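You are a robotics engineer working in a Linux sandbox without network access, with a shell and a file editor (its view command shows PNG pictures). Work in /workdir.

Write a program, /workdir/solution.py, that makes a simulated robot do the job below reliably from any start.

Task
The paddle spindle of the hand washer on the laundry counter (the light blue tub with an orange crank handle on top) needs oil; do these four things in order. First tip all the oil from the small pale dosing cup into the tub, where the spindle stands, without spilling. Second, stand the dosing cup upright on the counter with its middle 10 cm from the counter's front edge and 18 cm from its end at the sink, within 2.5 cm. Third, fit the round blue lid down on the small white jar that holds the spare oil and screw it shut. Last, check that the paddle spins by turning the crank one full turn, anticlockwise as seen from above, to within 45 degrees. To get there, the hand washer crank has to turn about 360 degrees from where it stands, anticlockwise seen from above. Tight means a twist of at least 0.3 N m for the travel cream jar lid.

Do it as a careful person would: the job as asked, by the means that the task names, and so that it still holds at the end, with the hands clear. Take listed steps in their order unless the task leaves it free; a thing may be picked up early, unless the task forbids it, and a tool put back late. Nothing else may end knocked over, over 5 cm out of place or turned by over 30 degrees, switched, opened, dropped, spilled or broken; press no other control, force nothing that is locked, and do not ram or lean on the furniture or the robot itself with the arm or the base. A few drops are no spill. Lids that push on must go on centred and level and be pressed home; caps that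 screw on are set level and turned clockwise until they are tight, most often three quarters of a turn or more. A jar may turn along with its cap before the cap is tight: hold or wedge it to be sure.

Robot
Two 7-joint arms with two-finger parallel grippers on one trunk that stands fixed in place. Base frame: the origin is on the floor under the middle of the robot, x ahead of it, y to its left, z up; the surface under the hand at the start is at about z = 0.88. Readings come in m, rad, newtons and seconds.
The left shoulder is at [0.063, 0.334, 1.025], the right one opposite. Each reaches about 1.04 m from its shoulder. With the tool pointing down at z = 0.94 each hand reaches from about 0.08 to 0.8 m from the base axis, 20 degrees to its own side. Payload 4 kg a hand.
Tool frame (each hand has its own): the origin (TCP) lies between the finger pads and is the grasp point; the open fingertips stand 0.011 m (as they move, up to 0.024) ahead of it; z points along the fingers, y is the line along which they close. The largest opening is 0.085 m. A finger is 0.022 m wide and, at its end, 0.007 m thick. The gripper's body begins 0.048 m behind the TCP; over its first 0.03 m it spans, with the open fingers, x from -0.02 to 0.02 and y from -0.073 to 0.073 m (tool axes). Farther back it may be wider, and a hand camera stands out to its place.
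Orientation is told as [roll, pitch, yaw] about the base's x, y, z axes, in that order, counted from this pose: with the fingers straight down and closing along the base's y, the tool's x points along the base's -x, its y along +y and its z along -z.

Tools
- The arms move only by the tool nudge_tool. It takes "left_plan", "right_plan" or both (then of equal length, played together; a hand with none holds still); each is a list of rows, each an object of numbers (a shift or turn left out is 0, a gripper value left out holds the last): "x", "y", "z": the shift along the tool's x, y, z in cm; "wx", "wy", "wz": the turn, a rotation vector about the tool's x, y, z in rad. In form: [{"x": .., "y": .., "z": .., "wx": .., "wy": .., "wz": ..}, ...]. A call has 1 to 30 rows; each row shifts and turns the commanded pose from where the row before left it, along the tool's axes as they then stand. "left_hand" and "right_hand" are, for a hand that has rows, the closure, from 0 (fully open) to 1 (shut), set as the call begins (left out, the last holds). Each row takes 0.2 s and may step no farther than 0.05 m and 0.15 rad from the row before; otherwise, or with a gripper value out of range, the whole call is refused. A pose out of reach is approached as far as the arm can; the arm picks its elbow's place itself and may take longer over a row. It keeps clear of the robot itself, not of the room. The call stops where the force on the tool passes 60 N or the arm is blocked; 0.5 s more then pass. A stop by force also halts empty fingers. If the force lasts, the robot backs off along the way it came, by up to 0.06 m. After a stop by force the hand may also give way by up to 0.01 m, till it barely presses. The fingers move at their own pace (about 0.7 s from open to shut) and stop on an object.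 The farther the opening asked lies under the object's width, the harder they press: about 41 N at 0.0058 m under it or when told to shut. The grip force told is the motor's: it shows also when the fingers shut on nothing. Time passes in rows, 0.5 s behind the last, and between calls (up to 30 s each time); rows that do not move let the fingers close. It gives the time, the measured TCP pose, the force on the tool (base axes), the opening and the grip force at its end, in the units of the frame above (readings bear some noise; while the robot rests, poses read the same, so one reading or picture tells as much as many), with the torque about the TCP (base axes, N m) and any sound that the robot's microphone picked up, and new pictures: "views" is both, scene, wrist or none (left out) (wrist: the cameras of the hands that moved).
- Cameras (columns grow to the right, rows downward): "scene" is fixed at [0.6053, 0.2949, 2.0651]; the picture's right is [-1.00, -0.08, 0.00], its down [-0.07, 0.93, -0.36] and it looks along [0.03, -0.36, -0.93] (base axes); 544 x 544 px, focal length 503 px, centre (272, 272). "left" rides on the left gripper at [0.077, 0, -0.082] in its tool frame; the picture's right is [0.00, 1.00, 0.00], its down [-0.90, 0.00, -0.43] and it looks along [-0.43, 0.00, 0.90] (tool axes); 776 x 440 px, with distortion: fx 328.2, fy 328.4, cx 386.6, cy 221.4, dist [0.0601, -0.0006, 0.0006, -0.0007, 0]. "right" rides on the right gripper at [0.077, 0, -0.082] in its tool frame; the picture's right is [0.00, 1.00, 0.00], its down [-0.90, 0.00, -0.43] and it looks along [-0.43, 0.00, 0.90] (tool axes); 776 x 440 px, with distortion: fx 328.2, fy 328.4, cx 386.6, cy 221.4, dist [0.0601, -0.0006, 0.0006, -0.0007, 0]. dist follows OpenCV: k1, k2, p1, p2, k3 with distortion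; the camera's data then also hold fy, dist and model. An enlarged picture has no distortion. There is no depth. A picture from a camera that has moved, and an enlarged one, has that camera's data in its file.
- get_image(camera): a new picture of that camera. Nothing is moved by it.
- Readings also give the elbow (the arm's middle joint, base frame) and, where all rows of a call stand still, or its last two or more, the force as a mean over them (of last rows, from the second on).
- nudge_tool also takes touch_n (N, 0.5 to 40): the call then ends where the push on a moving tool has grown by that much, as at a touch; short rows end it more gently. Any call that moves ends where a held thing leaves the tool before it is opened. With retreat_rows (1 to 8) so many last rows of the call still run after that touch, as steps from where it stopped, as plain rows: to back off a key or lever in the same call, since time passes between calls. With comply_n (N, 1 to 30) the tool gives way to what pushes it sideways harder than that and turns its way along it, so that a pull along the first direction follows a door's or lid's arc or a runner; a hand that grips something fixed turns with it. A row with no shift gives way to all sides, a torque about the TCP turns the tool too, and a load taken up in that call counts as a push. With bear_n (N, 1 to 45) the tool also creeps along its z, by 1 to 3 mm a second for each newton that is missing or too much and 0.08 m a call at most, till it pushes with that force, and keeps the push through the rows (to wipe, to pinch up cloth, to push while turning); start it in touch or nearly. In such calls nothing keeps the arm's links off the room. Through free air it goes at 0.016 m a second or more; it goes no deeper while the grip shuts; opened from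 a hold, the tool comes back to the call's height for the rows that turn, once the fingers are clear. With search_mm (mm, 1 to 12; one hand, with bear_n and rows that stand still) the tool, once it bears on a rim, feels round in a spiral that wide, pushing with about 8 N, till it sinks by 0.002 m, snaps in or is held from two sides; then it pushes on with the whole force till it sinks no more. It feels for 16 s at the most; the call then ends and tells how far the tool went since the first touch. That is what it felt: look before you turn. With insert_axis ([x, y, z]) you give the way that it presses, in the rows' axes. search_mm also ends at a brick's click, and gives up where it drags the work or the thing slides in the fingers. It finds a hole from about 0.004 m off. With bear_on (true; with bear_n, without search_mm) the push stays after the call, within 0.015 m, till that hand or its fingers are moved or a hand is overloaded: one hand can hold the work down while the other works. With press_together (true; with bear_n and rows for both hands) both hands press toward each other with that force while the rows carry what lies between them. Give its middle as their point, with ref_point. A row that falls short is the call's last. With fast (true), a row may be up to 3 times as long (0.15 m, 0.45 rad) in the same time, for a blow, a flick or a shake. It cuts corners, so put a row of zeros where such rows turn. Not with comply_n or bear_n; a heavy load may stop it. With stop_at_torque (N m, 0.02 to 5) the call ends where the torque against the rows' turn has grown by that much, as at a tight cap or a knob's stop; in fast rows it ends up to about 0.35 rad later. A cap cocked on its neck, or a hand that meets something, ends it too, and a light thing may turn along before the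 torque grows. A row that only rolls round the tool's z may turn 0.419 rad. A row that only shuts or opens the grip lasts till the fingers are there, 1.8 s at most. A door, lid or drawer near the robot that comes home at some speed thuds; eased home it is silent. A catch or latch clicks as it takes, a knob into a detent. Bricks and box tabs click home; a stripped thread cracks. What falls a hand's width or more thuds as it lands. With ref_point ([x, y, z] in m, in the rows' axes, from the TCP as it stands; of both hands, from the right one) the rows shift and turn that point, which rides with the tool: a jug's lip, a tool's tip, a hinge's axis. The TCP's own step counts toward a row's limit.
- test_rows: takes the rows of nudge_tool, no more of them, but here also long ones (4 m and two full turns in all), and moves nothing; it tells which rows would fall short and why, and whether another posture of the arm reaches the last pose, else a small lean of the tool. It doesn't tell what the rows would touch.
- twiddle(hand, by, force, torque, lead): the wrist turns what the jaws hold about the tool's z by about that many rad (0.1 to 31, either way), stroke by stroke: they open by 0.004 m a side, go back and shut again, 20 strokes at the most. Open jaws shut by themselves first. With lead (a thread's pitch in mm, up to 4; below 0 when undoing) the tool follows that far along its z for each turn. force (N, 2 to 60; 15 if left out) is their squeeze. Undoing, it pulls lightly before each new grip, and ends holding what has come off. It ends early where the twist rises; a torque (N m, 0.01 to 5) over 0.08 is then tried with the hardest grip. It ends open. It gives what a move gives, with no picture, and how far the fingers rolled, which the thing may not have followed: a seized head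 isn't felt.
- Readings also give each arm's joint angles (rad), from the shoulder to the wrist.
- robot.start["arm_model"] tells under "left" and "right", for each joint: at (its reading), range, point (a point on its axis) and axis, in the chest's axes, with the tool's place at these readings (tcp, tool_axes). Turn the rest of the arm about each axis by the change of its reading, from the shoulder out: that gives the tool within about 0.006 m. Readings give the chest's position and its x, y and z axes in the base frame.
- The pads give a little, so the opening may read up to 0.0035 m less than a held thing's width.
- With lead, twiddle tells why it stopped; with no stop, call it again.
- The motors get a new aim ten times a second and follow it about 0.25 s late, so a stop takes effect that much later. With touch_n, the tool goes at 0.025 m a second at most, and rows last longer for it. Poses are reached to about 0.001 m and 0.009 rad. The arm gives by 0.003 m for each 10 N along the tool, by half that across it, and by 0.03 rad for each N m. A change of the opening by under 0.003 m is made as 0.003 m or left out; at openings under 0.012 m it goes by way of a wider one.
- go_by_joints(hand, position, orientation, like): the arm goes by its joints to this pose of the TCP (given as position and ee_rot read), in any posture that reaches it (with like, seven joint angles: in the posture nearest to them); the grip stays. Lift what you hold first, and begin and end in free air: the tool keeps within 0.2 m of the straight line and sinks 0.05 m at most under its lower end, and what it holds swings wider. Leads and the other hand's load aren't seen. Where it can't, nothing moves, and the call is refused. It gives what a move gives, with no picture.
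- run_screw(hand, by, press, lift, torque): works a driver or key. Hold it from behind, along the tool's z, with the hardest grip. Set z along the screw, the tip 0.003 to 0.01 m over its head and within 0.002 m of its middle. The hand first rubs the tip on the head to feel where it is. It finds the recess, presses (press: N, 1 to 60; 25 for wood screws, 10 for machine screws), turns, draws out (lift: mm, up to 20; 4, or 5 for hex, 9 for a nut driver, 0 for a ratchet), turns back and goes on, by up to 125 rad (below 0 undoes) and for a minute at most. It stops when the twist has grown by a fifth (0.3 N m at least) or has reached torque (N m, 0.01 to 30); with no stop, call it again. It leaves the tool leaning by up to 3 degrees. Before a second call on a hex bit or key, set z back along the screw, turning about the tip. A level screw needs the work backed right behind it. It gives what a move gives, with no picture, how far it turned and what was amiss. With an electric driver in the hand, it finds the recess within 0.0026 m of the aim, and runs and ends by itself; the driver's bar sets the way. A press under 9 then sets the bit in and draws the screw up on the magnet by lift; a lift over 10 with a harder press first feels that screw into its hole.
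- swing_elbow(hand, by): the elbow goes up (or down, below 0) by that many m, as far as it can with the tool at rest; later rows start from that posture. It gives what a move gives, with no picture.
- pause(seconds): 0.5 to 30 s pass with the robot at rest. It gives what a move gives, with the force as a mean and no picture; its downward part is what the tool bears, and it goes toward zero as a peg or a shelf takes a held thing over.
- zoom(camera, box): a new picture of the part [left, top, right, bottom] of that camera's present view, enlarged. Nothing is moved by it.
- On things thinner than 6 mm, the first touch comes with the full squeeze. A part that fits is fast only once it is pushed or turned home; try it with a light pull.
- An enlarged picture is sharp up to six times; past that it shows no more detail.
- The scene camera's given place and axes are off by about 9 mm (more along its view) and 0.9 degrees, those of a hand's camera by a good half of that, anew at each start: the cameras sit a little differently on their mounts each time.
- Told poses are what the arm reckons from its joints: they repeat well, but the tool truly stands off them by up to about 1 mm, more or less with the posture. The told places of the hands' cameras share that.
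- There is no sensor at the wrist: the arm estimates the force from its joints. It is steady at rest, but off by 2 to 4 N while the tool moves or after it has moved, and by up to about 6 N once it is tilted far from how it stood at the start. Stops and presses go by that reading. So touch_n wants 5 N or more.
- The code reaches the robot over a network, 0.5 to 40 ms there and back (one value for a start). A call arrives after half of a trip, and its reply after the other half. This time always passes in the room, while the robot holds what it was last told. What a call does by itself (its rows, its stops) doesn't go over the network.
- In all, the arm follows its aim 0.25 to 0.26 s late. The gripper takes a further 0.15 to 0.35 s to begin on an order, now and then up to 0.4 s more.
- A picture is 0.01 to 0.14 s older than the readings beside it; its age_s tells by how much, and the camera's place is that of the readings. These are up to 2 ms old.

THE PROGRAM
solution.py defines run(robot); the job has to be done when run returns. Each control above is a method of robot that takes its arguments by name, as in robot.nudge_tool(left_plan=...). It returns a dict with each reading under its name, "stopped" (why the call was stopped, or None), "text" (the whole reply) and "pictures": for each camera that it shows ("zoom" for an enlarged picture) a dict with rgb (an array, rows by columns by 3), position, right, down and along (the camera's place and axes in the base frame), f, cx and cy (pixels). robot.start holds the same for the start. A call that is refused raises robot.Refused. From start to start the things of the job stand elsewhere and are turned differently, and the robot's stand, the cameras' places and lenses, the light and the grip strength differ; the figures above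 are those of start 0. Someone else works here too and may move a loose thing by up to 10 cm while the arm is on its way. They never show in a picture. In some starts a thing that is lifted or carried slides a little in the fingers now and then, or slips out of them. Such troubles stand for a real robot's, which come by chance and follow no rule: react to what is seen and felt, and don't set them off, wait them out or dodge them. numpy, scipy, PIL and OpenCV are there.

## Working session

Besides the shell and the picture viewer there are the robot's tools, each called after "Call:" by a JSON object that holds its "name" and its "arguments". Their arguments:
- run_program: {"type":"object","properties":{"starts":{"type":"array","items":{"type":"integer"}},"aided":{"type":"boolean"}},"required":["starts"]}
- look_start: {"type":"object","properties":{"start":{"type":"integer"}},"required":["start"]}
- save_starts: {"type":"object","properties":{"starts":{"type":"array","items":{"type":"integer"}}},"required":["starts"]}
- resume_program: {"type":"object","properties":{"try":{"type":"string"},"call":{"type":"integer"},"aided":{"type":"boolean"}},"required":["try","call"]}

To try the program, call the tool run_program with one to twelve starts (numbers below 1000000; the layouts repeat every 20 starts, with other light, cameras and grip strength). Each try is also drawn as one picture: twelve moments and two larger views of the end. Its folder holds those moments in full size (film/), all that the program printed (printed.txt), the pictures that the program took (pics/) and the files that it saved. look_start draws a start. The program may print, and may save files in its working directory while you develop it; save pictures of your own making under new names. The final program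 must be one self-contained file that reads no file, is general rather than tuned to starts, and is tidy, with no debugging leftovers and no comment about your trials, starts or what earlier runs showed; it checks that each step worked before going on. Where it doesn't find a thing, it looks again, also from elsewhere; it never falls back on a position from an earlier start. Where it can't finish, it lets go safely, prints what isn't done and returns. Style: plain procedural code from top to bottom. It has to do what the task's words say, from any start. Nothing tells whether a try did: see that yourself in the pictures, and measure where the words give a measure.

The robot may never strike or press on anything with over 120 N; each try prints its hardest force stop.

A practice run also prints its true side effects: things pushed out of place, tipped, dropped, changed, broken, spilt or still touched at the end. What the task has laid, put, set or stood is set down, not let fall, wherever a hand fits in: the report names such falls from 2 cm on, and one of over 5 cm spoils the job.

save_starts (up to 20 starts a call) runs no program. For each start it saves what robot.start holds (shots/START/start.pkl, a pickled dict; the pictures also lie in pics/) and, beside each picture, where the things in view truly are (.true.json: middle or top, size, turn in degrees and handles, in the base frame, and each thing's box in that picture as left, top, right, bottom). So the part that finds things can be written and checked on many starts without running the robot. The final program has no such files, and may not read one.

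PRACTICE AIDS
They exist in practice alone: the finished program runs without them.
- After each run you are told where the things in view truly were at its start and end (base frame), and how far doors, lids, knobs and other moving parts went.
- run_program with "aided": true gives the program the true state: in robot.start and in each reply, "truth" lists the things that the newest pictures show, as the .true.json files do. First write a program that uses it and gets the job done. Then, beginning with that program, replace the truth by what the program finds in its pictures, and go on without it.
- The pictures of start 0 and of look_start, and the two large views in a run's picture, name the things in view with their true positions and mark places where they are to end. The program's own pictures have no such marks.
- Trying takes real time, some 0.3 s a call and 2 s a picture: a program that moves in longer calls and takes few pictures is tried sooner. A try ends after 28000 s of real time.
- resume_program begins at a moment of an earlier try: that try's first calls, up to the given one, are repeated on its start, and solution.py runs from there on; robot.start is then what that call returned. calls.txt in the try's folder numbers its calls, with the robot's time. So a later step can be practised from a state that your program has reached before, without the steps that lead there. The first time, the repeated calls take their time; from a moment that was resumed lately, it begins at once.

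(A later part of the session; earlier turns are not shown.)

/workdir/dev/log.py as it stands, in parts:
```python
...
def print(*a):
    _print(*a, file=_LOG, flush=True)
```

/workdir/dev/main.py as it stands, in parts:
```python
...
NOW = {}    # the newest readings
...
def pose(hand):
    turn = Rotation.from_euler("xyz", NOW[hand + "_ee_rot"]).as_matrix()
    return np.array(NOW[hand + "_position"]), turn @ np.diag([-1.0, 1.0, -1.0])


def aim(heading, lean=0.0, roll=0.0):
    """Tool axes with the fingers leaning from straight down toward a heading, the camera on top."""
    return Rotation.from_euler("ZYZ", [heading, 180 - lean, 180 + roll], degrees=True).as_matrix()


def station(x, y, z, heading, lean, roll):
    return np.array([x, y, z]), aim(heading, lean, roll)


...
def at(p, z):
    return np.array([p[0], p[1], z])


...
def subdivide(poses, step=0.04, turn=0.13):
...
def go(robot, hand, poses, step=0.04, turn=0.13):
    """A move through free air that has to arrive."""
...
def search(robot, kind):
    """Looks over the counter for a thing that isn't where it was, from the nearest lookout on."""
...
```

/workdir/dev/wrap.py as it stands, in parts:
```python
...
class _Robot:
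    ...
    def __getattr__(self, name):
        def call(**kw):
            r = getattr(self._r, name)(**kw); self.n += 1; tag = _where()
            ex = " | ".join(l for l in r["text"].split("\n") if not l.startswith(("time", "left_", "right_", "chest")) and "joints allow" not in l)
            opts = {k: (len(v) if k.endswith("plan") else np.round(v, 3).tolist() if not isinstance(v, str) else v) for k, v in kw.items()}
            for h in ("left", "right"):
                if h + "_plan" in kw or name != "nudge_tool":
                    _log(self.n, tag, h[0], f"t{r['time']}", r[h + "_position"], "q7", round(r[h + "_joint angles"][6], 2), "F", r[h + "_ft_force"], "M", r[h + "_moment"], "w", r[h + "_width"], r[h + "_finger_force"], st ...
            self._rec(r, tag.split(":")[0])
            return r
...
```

```bash
cd /workdir; grep -v "survey\|MOVED" runs/018_start11/log.txt | sed -e 's/F \[[^]]*\] M \[[^]]*\]//' | cut -c1-230 | sed -n 16,36p; cat dev/kin.py; for r in runs/00[78]_*; do echo $r $(grep "^pour " $r/log.txt | cut -c1-70); grep "^over tub\|^pour1\|^pour2\|^over goal" $r/log.txt | grep -o "q \[[^]]*\]" | tr -s ' ' | tr '\n' ' '; echo; done
```

```text
16 pick_up:547 l t26.9 [0.3543, 0.1424, 0.9657] q7 -1.86  w 0.0851 0.1 {left: 1, left_hand: 0.0} 
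17 pick_up:548 l t31.2 [0.3533, 0.1424, 0.9098] q7 -2.61  w 0.0851 0.1 {left: 12, touch_n: 10} 
18 pick_up:549 l t31.9 [0.3533, 0.1421, 0.91] q7 -2.61  w 0.0851 0.1 {left: 1, views: wrist} 
  > find_ring cup [0.354  0.1424 0.935 ] ERR [0.  0.4] 0.0s
  > fit_ring cup [0.354  0.1425 0.935 ] r 0.0278 fit 0.52 ERR [0.  0.5] 0.0s
19 pick_up:550 l t34.0 [0.3537, 0.142, 0.9097] q7 -2.61  w 0.0524 42.8 {left: 1, left_hand: 1.0} 
20 pick_up:552 l t35.1 [0.3545, 0.142, 0.9302] q7 -2.52  w 0.0521 39.8 {left: 3} 
  > plan_pour [1.11, 1.12, 1.11, 1.13, 1.13, 1.15] 0.4s
21 pour_oil:580 l t42.1 [0.5941, -0.2457, 1.1991] q7 -0.16  w 0.0509 36.0 {left: 30} 
22 pour_oil:580 l t42.8 [0.5941, -0.2458, 1.1992] q7 -0.16  w 0.0509 36.4 {left: 1} 
23 pour_oil:581 l t43.5 [0.5941, -0.2458, 1.1991] q7 -0.16  w 0.0509 36.7 {left: 1, right: 1, views: wrist} 
23 pour_oil:581 r t43.5 [0.3606, -0.4992, 1.2502] q7 0.74  w 0.0851 0.0 {left: 1, right: 1, views: wrist} 
  > find_ring tub [ 0.6655 -0.2275  1.04  ] ERR [-0.5 -1.5] 0.0s
24 pour_oil:587 l t45.1 [0.5903, -0.2479, 1.1054] q7 -0.09  w 0.0509 36.8 {left: 5} 
25 pour_oil:588 l t51.6 [0.6043, -0.258, 1.1269] q7 -1.05  w 0.0509 36.7 {left: 30} 
26 pour_oil:588 l t56.1 [0.6076, -0.2328, 1.1439] q7 -2.42  w 0.0509 36.7 {left: 20} 
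27 pour_oil:589 l t60.6 [0.6077, -0.2329, 1.1442] q7 -2.42  w 0.0509 36.7 {seconds: 4} 
27 pour_oil:589 r t60.6 [0.3606, -0.4992, 1.2502] q7 0.74  w 0.0851 0.1 {seconds: 4} 
28 pour_oil:590 l t65.9 [0.5908, -0.2468, 1.2001] q7 -0.29  w 0.0502 41.7 {left: 24} 
29 pour_oil:591 l t66.6 [0.5908, -0.2472, 1.2006] q7 -0.29  w 0.0502 41.9 {left: 1, views: wrist} 
  > oil_in_cup False 0.0s
import pickle, numpy as np, json
from scipy.spatial.transform import Rotation as Rot
from scipy.optimize import least_squares
import sys; sys.path.insert(0,'/workdir/dev')
from base import aim
S=pickle.load(open('/workdir/shots/0/start.pkl','rb'))
def fk(hand,q):
    m=S['arm_model'][hand]; R=np.eye(3); t=np.array([0,0,1.0248]); pts=[]
    for a,p,d in zip(m['axis'],m['point'],np.array(q)-m['at']):
        p=np.array(p); pts.append(R@p+t)
        Q=Rot.from_rotvec(np.array(a)*d).as_matrix()
        t=t+R@(p-Q@p); R=R@Q
    return R@m['tcp']+t, R@np.array(m['tool_axes']).T, np.array(pts)
def ik(hand,p,R,q0,w=0.002):
    lo,hi=np.array(S['arm_model'][hand]['range']).T
    def f(q):
        a,B,pts=fk(hand,q)
        return np.r_[a-p,0.3*Rot.from_matrix(B@R.T).as_rotvec(),w*q[2]]
    r=least_squares(f,np.clip(q0,lo+.03,hi-.03),bounds=(lo+.02,hi-.02))
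    return r.x, np.linalg.norm(r.fun[:6])
def truth(s):
    seen={}
    for c in ['scene','left','right']:
        for t in json.load(open(f'/workdir/shots/{s}/pics/000_{c}.true.json'))['things']: seen.setdefault(t['name'],t)
    return seen
SH={'left':np.array([0.063,0.334]),'right':np.array([0.063,-0.334])}
def radial(hand,p): d=np.array(p[:2])-SH[hand]; return np.degrees(np.arctan2(d[1],d[0]))
if __name__=='__main__':
    np.set_printoptions(precision=2,suppress=True,linewidth=200)
    for s in range(20):
        T=truth(s); cup=np.array(T['dosing cup']['centre']); piv=np.array(T['hand washer crank']['pivot']); jar=np.array(T['travel cream jar']['centre'])
        top=T['laundry counter']['top']; goal=np.array([top[0]-.048,top[1]-.57,.92])
        out=[]
        def t(name,hand,p,lean,flip=True,dh=0):
            h=radial(hand,p); q0=[-np.radians(h),0.6,0,1.5,0,0.8,-0.1 if flip else 3]
            q,e=ik(hand,np.array(p),aim(h+dh,lean,flip),q0); out.append(f"{name} e{e*1000:.0f} q4={q[3]:.2f} q6={q[5]:.2f}")
        t('cup','left',[*cup[:2],.92],0); t('goal','left',goal,0); t('goalup','left',goal+[0,0,.12],0)
        h=np.radians(radial('left',piv)); u=np.array([np.cos(h),np.sin(h),0])
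        t('prepour','left',[*(piv-0.06*u)[:2],1.15],30); t('pour','left',[*(piv-0.06*u)[:2],1.13],118)
        t('hold','right',[*jar[:2],.9],68)
        h=np.radians(radial('right',piv)); u=np.array([np.cos(h),np.sin(h),0])
        t('far','right',[*(piv+0.063*u)[:2],1.135],45);t('near','right',[*(piv-0.063*u)[:2],1.135],45)
        print(s,' | '.join(out))
runs/007_start17 pour [ 0.678 -0.116 0. ] -46 1 0.028 0.586 -10 [1.12, 1.12, 1.11, 1
q [ 0.59 0.55 0.18 1.31 -0.84 0.48 0.92] q [-0.03 0.76 -0.89 1.5 -0.52 -0.16 2.28] q [ 0.04 0.73 -0.74 1.71 0.22 -0.63 2.68] q [ 0.84 0.5 -0.32 2.2 -0.21 -0.52 0.29] 
runs/007_start2 pour [ 0.5855 -0.18 0. ] -45 1 0.031 0.637 0 [1.12, 1.14, 1.15,
q [ 0.39 0.66 -0.71 1.04 0.58 0.92 -0.26] q [ 0.89 0.46 0.26 1.56 1.09 -0.17 0.04] q [ 1.48 0.93 1.22 1.91 0.12 -1.11 1.44] q [ 0.84 0.45 -0.34 1.93 0.88 0.18 -0.81] 
runs/007_start8 pour [ 0.599 -0.157 0. ] -22 1 0.04 0.605 20 [1.12, 1.14, 1.15, 1.1
q [ 0.85 0.51 0.04 1.22 0.43 0.73 -0.66] q [ 1.24 0.5 0.57 1.58 1.59 0.22 -0.77] q [ 1.37 0.67 0.64 1.83 2.52 0.82 -0.68] q [ 1. 0.4 0.04 2.11 0.22 -0.17 -0.21] 
runs/008_start1 pour [ 0.61 -0.11 0. ] -49 1 0.029 0.536 -10 [1.12, 1.12, 1.11, 1.13
q [ 0.56 0.42 0.06 1.52 -0.86 0.39 1.01] q [-0.15 0.72 -1.07 1.7 -0.53 -0.26 2.32] q [-0.01 0.65 -0.8 1.9 0.22 -0.72 2.7 ] q [ 0.92 0.49 -0.22 2.19 -0.15 -0.5 0.21] 
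runs/008_start10 pour [ 0.684 -0.161 0. ] -49 -1 0.035 0.622 -10 [1.16, 1.17, 1.16,
q [ 0.65 0.58 0.03 1.14 -0.41 0.52 0.49] q [ 0.29 0.65 -0.6 1.38 -0.96 -0.07 0.11] q [-0.09 1.28 -1.64 1.58 -0.42 -0.67 -0.67] q [ 0.85 0.52 -0.22 2.13 -0.15 -0.47 0.22] 
runs/008_start15 pour [ 0.609 -0.1405 0. ] -41 -1 0.034 0.592 0 [1.11, 1.13, 1.14,
q [ 1.42 0.78 1.39 1.32 -1.24 0.98 0.7 ] q [ 1.5 0.73 1.29 1.66 -2.04 0.61 0.32] q [ 1.38 0.78 1.05 1.94 -2.99 1.03 -0.01] q [ 1.78 0.65 1.19 2.14 -1.89 0.66 1.7 ] 
runs/008_start3 pour [ 0.6585 -0.171 0. ] -50 1 0.025 0.651 -10 [1.12, 1.12, 1.11
q [ 0.67 0.66 0.19 0.98 -0.48 0.78 0.53] q [ 0.19 0.72 -0.67 1.38 -0.26 -0.03 1.9 ] q [ 0.19 0.77 -0.63 1.66 0.31 -0.76 2.59] q [ 0.95 0.48 -0.08 1.98 -0.29 -0.1 0.31] 
runs/008_start4 pour [ 0.623 -0.235 0. ] -35 -1 0.031 0.619 10 [1.12, 1.12, 1.11, 1
q [ 1.23 0.68 0.63 1.18 -0.34 0.44 -0.06] q [ 1.18 0.67 0.46 1.4 -0.8 -0.12 -0.72] q [ 0.71 0.69 -0.3 1.6 -0.48 -0.78 -1.85] q [ 0.61 0.6 -0.46 2.03 -0.42 -0.45 0.58] 
runs/008_start5 pour [ 0.622 -0.1865 0. ] -43 -1 0.028 0.577 0 [1.12, 1.12, 1.11,
q [ 0.78 0.53 -0. 1.36 0.1 0.29 -0.12] q [ 0.73 0.55 -0.11 1.57 -0.36 -0.25 -0.81] q [ 0.24 0.74 -0.8 1.74 -0.21 -0.78 -1.74] q [ 1.05 0.5 0.05 2.13 0.08 -0.44 -0.08] 
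runs/008_start6 pour [ 0.645 -0.249 0. ] -35 -1 0.031 0.641 10 [1.12, 1.12, 1.11, 1
q [ 0.98 0.7 0.18 1.06 0.27 0.47 -0.47] q [ 1.23 0.75 0.61 1.29 -0.22 -0.01 -1.41] q [ 0.96 0.71 0.13 1.51 -0.42 -0.63 -2.14] q [ 0.96 0.54 0.03 2.04 0.06 -0.4 -0.05] 
runs/008_start7 pour [ 0.66 -0.2445 0. ] -44 -1 0.03 0.637 0 [1.12, 1.12, 1.12,
q [ 0.9 0.69 0.19 1.07 -0.2 0.43 0.09] q [ 0.79 0.68 -0.04 1.28 -0.67 -0.09 -0.52] q [ 0.25 0.95 -1. 1.48 -0.28 -0.7 -1.41] q [ 0.83 0.53 -0.24 2.12 -0.16 -0.48 0.24] 
runs/008_start9 pour [ 0.644 -0.199 0. ] -53 1 0.028 0.61 -10 [1.12, 1.12, 1.11, 1.
q [ 0.3 0.69 -0.59 1.18 0.23 0.41 0.16] q [ 0.3 0.69 -0.51 1.41 0.74 -0.13 0.84] q [ 0.72 0.65 0.17 1.64 0.5 -0.77 1.92] q [ 1.24 0.52 0.31 2.14 0.3 -0.49 -0.36] 
```

```bash
cd /workdir/dev; sed -n 30,38p ../runs/018_start11/calls.txt | cut -c1-100; sed -i 's/"q7", round(r\[h + "_joint angles"\]\[6\], 2)/"q", str(np.round(r[h + "_joint angles"], 1).tolist()).replace(" ", "")/' wrap.py; cat > x1.py <<'EOF'

def experiment(robot):
    NOW.update(robot.start)
    print(NOW["left_joint angles"], NOW["left_elbow"], NOW.get("arm_model", {}).get("left", {}).get("range"))
    def rows(poses):
        fine = [pose("left"), *poses]
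        return [dict(zip(("x", "y", "z", "wx", "wy", "wz"), map(float, (*(100 * R0.T @ (p1 - p0)), *Rotation.from_matrix(R0.T @ R1).as_rotvec())))) for (p0, R0), (p1, R1) in zip(fine, fine[1:])]
    p, R = pose("left"); R1 = aim(-28, 0, -126)
    r = robot._r.test_rows(left_plan=rows([(at(p, 1.04), R), (np.array([.59, .02, 1.04]), R1), (np.array([.59, .02, .99]), R1)])); print(r.keys(), r["text"], r["stopped"])
    r = robot._r.test_rows(left_plan=rows([(at(p, 1.2), R)])); print(r["text"])
    go(robot, "left", [(at(p, 1.2), R), (np.array([.42, .15, 1.22]), aim(-28, 20))])
    print(NOW["left_joint angles"], NOW["left_elbow"], NOW["time"])
    p, R = pose("left")
    r = robot.go_by_joints(hand="left", position=NOW["left_position"], orientation=NOW["left_ee_rot"], like=[0.5, 0.2, 0, 1.3, 0, 1.3, 0]); print(r["text"])
EOF
cat main.py x1.py wrap.py > ../solution.py; python -c "
import pickle; d=pickle.load(open('/workdir/shots/0/start.pkl','rb')); print(d['arm_model']['left']['range'], d['arm_model']['right']['range'])"
```

```text
30 72.0 s nudge_tool
31 76.0 s nudge_tool
32 77.3 s nudge_tool
33 79.0 s nudge_tool
34 79.7 s nudge_tool
35 80.5 s nudge_tool
36 85.4 s nudge_tool
37 86.3 s nudge_tool
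38 87.0 s nudge_tool
[[-3.05433, 3.05433], [-2.19911, 2.19911], [-3.05433, 3.05433], [0.03491, 2.53073], [-3.05433, 3.05433], [-2.04204, 2.04204], [-3.05433, 3.05433]] [[-3.05433, 3.05433], [-2.19911, 2.19911], [-3.05433, 3.05433], [0.03491, 2.53073], [-3.05433, 3.05433], [-2.04204, 2.04204], [-3.05433, 3.05433]]
```

Call:
{"name": "resume_program", "arguments": {"try": "018_start11", "call": 34}}

```text
start 11: the program ran to its end; ended at 90 s after 4 calls; force stops 0; side effects: none; picture: runs/019_start11/film.png
truly, at the start (base frame, m): dosing cup middle [0.354, 0.142, 0.908], turned 63.0 degrees; hand washer middle [0.666, -0.234, 0.98], turned -178.0 degrees; laundry counter top [0.428, 0.38, 0.88], turned -90.0 degrees; travel cream jar middle [0.328, 0.29, 0.903], turned 89.0 degrees; hand washer crank middle [0.665, -0.207, 1.028], turned to -0.0 degrees (shut 0.0, open 360.0); blue sock middle [0.428, 0.085, 0.883], its own corners [[0.478, 0.161, 0.883], [0.419, 0.184, 0.883], [0.35, 0.018, 0.883], [0.406, -0.029, 0.883]], 100% lying open; scouring sponge middle [0.4, -0.32, 0.896]; red sock middle [0.536, 0.304, 0.883], its own corners [[0.557, 0.392, 0.883], [0.494, 0.394, 0.883], [0.486, 0.214, 0.883], [0.555, 0.189, 0.883]], 100% lying open
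truly, at the end (base frame, m): dosing cup middle [0.379, -0.189, 0.908], turned -14.0 degrees; hand washer middle [0.666, -0.234, 0.98], turned -178.0 degrees; laundry counter top [0.428, 0.38, 0.88], turned -90.0 degrees; travel cream jar middle [0.328, 0.29, 0.903], turned 89.0 degrees; hand washer crank middle [0.665, -0.207, 1.028], turned to 0.0 degrees (shut 0.0, open 360.0); blue sock middle [0.428, 0.085, 0.883], its own corners [[0.478, 0.161, 0.883], [0.419, 0.184, 0.883], [0.35, 0.018, 0.883], [0.406, -0.029, 0.883]], 100% lying open; travel cream jar lid middle [0.58, 0.06, 0.886], turned 90.0 degrees; red sock middle [0.536, 0.304, 0.883], its own corners [[0.557, 0.392, 0.883], [0.494, 0.394, 0.883], [0.486, 0.214, 0.883], [0.555, 0.189, 0.883]], 100% lying open; scouring sponge middle [0.4, -0.32, 0.896]; laundry soap bar middle [0.66, 0.17, 0.893], turned 90.0 degrees
truly, parts that move: hand washer crank turns from 0 (shut) to 360 (open) degrees: -0 at the start, -0 to -0 on the way, 0 at the end; top middle laundry counter drawer slides from 0 (shut) to 380 (open) mm: 0 at the start, 0 to 0 on the way, 0 at the end; right laundry counter door turns from 0 (shut) to 100 (open) degrees: 0 at the start, 0 to 0 on the way, 0 at the end
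[-1.682, -0.396, -2.475, 2.115, -2.321, 0.408, 2.272] [0.0621, 0.1629, 1.411] [[-3.05433, 3.05433], [-2.19911, 2.19911], [-3.05433, 3.05433], [0.03491, 2.53073], [-3.05433, 3.05433], [-2.04204, 2.04204], [-3.05433, 3.05433]]
dict_keys(['stopped', 'text', 'left hand would fall short', 'pictures']) left hand would fall short: row 2, 3 (row 2: joint 3, 5 at its end (1 is at the shoulder); short by 0.031 m and 0.297 rad; another posture of the arm reaches the last pose) None
every row is in reach
[-1.244, 0.002, -1.649, 1.363, -0.033, 1.428, 0.086] [0.047, 0.3289, 1.446] 84.6
time: 89.6
left_position: [0.4203, 0.1502, 1.2199]
left_ee_rot: [0.004, 0.353, 2.653]
left_ft_force: [-2.0, -0.4, 1.5]
left_moment: [0.0, -0.15, 0.05]
left_width: 0.0847
left_finger_force: 0.0
left_joint angles: [-1.124, 0.026, -1.573, 1.363, 0.007, 1.426, 0.045]
left_elbow: [0.052, 0.34, 1.446]
right_position: [0.3604, -0.4993, 1.2503]
right_ee_rot: [0.009, 1.046, -2.349]
right_ft_force: [6.1, 3.5, 2.4]
right_moment: [-0.62, 0.44, 0.55]
right_width: 0.0851
right_finger_force: 0.0
right_joint angles: [1.126, -1.068, 0.92, 1.557, 0.218, 1.379, 0.737]
right_elbow: [-0.0911, -0.6639, 1.2319]
chest position: [0.0001, -0.0, 1.0247]
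chest axes: [[1.0, 0.0, 0.0], [0.0, 1.0, 0.0], [0.0, 0.0, 1.0]]
```

```bash
cd /workdir/dev; cat > sim.py <<'EOF'
import pickle, numpy as np, re
from main import aim, subdivide, Rotation as Rot, station
S = pickle.load(open('/workdir/shots/0/start.pkl', 'rb'))
MODEL = {h: {k: np.array(v) for k, v in S['arm_model'][h].items() if k in ('axis', 'point', 'at', 'range', 'tcp', 'tool_axes')} for h in ('left', 'right')}
def rot(a, d):
    K = np.array([[0, -a[2], a[1]], [a[2], 0, -a[0]], [-a[1], a[0], 0]]); return np.eye(3) + np.sin(d) * K + (1 - np.cos(d)) * K @ K
def fk(hand, q):
    m = MODEL[hand]; R = np.eye(3); t = np.array([0, 0, 1.0248]); P = []; A = []
    for a, p, d in zip(m['axis'], m['point'], np.array(q) - m['at']):
        P.append(R @ p + t); A.append(R @ a); Q = rot(a, d); t = t + R @ (p - Q @ p); R = R @ Q
    p = R @ m['tcp'] + t; P = np.array(P); A = np.array(A)
    return p, R @ m['tool_axes'].T, np.vstack([np.cross(A, p - P).T, A.T]), P
def follow(hand, q, poses, W=np.ones(7), lam=1e-3, bias=0.0, qn=None, step=0.02, turn=0.06):
    q = np.array(q, float); lo, hi = MODEL[hand]['range'].T; worst = 0; qs = []
    for p1, R1 in subdivide([fk(hand, q)[:2], *poses], step, turn)[1:]:
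        for it in range(6):
            p, R, J, _ = fk(hand, q)
            e = np.r_[p1 - p, Rot.from_matrix(R1 @ R.T).as_rotvec()]
            if it and np.abs(e).max() < 3e-4: break
            Jw = J * W; Ji = W[:, None] * Jw.T @ np.linalg.inv(Jw @ Jw.T + lam ** 2 * np.eye(6))
            dq = Ji @ e
            if bias and it == 0: dq += (np.eye(7) - Ji @ J) @ (bias * (qn - q))
            q = np.clip(q + dq / max(1, np.abs(dq).max() / 0.3), lo, hi)
        worst = max(worst, np.linalg.norm(e[:3]) + 0.1 * np.linalg.norm(e[3:])); qs.append(q)
    return q, worst, np.array(qs)
if __name__ == '__main__':
    np.set_printoptions(precision=2, suppress=True, linewidth=200)
    for run, s in (('008_start1', 1), ('008_start15', 15)):
        d = pickle.load(open(f'/workdir/shots/{s}/start.pkl', 'rb'))
        for hand in ('left', 'right'):
            q = np.array(d[hand + '_joint angles'])
            L = [l for l in open(f'/workdir/runs/{run}/log.txt') if l.startswith('both ' + hand)]
            P = {'left': [(0.40, 0.20, 1.22, 0, 0, 90), (0.52, 0.18, 1.15, -20, 0, 0), (0.40, 0.24, 1.12, -10, 25, 0), (0.46, 0.10, 1.22, -30, 50, 0)], 'right': [(0.36, -0.2, 1.25, 0, 0, -90), (0.45, -0.18, 1.25, 20, 0, 0), (0.40, -0.12, 1.25, 35, 25, 0), (0.46, -0.27, 1.28, 10, 40, 0)]}[hand]
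            print(hand, q)
            for l, st in zip(L, P):
                qt = np.array(re.search(r'q \[([^]]*)\]', l).group(1).split(), float)
                print('  true', qt, 'sim', follow(hand, q, [station(*st)])[0]); q = qt
EOF
python sim.py
```

```text
left [0.62 0.17 0.   1.   0.   1.96 2.53]
  true [ 0.53  0.15  0.22  1.14 -0.03  1.86  1.24] sim [ 0.56  0.15  0.25  1.14 -0.04  1.86  1.25]
  true [ 0.55  0.44  0.45  0.99 -0.19  1.75  0.18] sim [ 0.54  0.43  0.43  0.99 -0.18  1.75  0.17]
  true [ 0.74 -0.25  0.32  1.91  0.2   1.04 -0.31] sim [ 0.76 -0.24  0.33  1.91  0.21  1.05 -0.31]
  true [ 0.9  -0.23  0.28  1.85  0.2   0.65 -0.17] sim [ 0.88 -0.23  0.27  1.85  0.19  0.65 -0.16]
right [0.5  0.03 0.   1.17 0.   1.94 2.65]
  true [ 0.48  0.08  0.08  1.12 -0.    1.95  1.18] sim [ 0.5   0.08  0.11  1.12 -0.01  1.95  1.18]
  true [ 0.49  0.32  0.24  0.8  -0.09  2.02  0.05] sim [ 0.51  0.32  0.26  0.81 -0.09  2.02  0.05]
  true [ 0.65 -0.08  0.11  1.37 -0.02  1.42  0.07] sim [ 0.65 -0.08  0.11  1.38 -0.02  1.41  0.07]
  true [ 0.52 -0.25  0.27  1.54  0.11  1.15 -0.07] sim [ 0.48 -0.25  0.24  1.54  0.11  1.14 -0.07]
left [ 1.51 -0.17  0.87  1.29  0.14  1.96  2.54]
  true [ 1.2   0.22  1.15  1.16 -0.2   1.88  1.44] sim [ 1.21  0.22  1.18  1.16 -0.22  1.88  1.46]
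  true [ 0.9   0.63  1.34  1.   -0.65  1.9   0.51] sim [ 0.9   0.62  1.33  1.01 -0.63  1.89  0.5 ]
  true [ 1.96  0.55  2.41  1.92 -0.64  1.29  0.7 ] sim [ 2.08  0.48  2.42  1.92 -0.55  1.22  0.6 ]
  true [ 2.18  0.52  2.4   1.86 -1.    1.08  0.91] sim [ 2.18  0.52  2.41  1.86 -1.    1.08  0.92]
right [ 0.55  0.16 -0.07  1.02  0.01  1.96  2.53]
  true [ 0.5   0.08  0.11  1.12 -0.01  1.95  1.18] sim [ 0.52  0.08  0.13  1.12 -0.01  1.95  1.18]
  true [ 0.51  0.32  0.27  0.81 -0.09  2.02  0.06] sim [ 0.52  0.32  0.29  0.81 -0.1   2.02  0.06]
  true [ 0.68 -0.09  0.13  1.38 -0.01  1.41  0.06] sim [ 0.68 -0.08  0.14  1.38 -0.02  1.41  0.07]
  true [ 0.56 -0.26  0.29  1.54  0.13  1.15 -0.08] sim [ 0.51 -0.25  0.25  1.54  0.12  1.15 -0.08]
```

```bash
cd /workdir/dev; cat > x1.py <<'EOF'

def experiment(robot):
    NOW.update(robot.start)
    def say(tag): print(tag, NOW["time"], NOW["left_joint angles"], NOW["left_elbow"], NOW["left_position"], [l for l in NOW["text"].split("\n") if not l.startswith(("time", "left_", "right_", "chest"))])
    p, R = pose("left")
    go(robot, "left", [(at(p, 1.2), R), (np.array([.54, .2, 1.18]), aim(-16, 0))]); say("out")
    NOW.update(robot.swing_elbow(hand="left", by=0.2)); say("swing")
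    NOW.update(robot.go_by_joints(hand="left", position=NOW["left_position"], orientation=NOW["left_ee_rot"], like=[0.3, 0.4, 0, 1.0, 0, 1.75, 0])); say("joints")
    NOW.update(robot.swing_elbow(hand="left", by=0.2)); say("swing")
    NOW.update(robot.go_by_joints(hand="left", position=[.52, .25, 1.18], orientation=NOW["left_ee_rot"], like=[0.3, 0.4, 0, 1.0, 0, 1.75, 0])); say("joints")
    NOW.update(robot.swing_elbow(hand="right", by=0.3)); print(NOW["time"], NOW["right_joint angles"], NOW["right_elbow"])
EOF
cat main.py x1.py wrap.py > ../solution.py
```

```text
(no output)
```

Call:
{"name": "resume_program", "arguments": {"try": "018_start11", "call": 34}}

```text
start 11: the program ran to its end; ended at 101 s after 6 calls; force stops 0; side effects: none; picture: runs/020_start11/film.png
truly, at the start (base frame, m): dosing cup middle [0.354, 0.142, 0.908], turned 63.0 degrees; hand washer middle [0.666, -0.234, 0.98], turned -178.0 degrees; laundry counter top [0.428, 0.38, 0.88], turned -90.0 degrees; travel cream jar middle [0.328, 0.29, 0.903], turned 89.0 degrees; hand washer crank middle [0.665, -0.207, 1.028], turned to -0.0 degrees (shut 0.0, open 360.0); blue sock middle [0.428, 0.085, 0.883], its own corners [[0.478, 0.161, 0.883], [0.419, 0.184, 0.883], [0.35, 0.018, 0.883], [0.406, -0.029, 0.883]], 100% lying open; scouring sponge middle [0.4, -0.32, 0.896]; red sock middle [0.536, 0.304, 0.883], its own corners [[0.557, 0.392, 0.883], [0.494, 0.394, 0.883], [0.486, 0.214, 0.883], [0.555, 0.189, 0.883]], 100% lying open
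truly, at the end (base frame, m): dosing cup middle [0.379, -0.189, 0.908], turned -14.0 degrees; hand washer middle [0.666, -0.234, 0.98], turned -178.0 degrees; laundry counter top [0.428, 0.38, 0.88], turned -90.0 degrees; travel cream jar middle [0.328, 0.29, 0.903], turned 89.0 degrees; hand washer crank middle [0.665, -0.207, 1.028], turned to 0.0 degrees (shut 0.0, open 360.0); red sock middle [0.536, 0.304, 0.883], its own corners [[0.557, 0.392, 0.883], [0.494, 0.394, 0.883], [0.486, 0.214, 0.883], [0.555, 0.189, 0.883]], 100% lying open; laundry soap bar middle [0.66, 0.17, 0.893], turned 90.0 degrees; travel cream jar lid middle [0.58, 0.06, 0.886], turned 90.0 degrees; blue sock middle [0.428, 0.085, 0.883], its own corners [[0.478, 0.161, 0.883], [0.419, 0.184, 0.883], [0.35, 0.018, 0.883], [0.406, -0.029, 0.883]], 100% lying open; scrubbing brush middle [0.78, 0.167, 0.922], turned 95.0 degrees; canvas shoe middle [0.7, 0.48, 0.943], turned 98.0 degrees; scouring sponge middle [0.4, -0.32, 0.896]; green flannel middle [0.437, 0.553, 0.883], its own corners [[0.575, 0.411, 0.886], [0.581, 0.67, 0.888], [0.317, 0.684, 0.883], [0.309, 0.424, 0.883]], 100% lying open; mould remover spray middle [0.83, 0.0, 1.015], turned -180.0 degrees
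truly, parts that move: hand washer crank turns from 0 (shut) to 360 (open) degrees: -0 at the start, -0 to -0 on the way, 0 at the end
out 85.1 [-2.531, -0.602, -2.1, 0.766, -0.564, 1.977, 0.375] [0.2499, 0.178, 1.3682] [0.5396, 0.2008, 1.1802] ["left joints allow a turn about the tool's z of: [2.793, -3.491]"]
swing 87.2 [-2.782, -0.497, -2.81, 0.78, -0.166, 1.883, 0.161] [0.243, 0.2421, 1.394] [0.5398, 0.2004, 1.1801] ['left hand out of reach, approached as far as the arm can: row 1']
joints 95.8 [0.319, 0.483, 0.129, 0.791, -0.065, 1.869, 0.058] [0.248, 0.274, 1.3971] [0.5396, 0.2, 1.1803] []
swing 96.6 [0.318, 0.483, 0.129, 0.791, -0.065, 1.869, 0.058] [0.248, 0.274, 1.3971] [0.54, 0.2005, 1.18] ['left hand out of reach, approached as far as the arm can: row 1']
joints 97.7 [0.182, 0.393, 0.03, 0.932, -0.016, 1.813, 0.12] [0.2201, 0.3059, 1.4131] [0.5204, 0.2505, 1.1807] []
101.2 [1.014, -0.213, 2.143, 1.56, -0.819, 1.801, 1.843] [0.0288, -0.4092, 1.4371]
```

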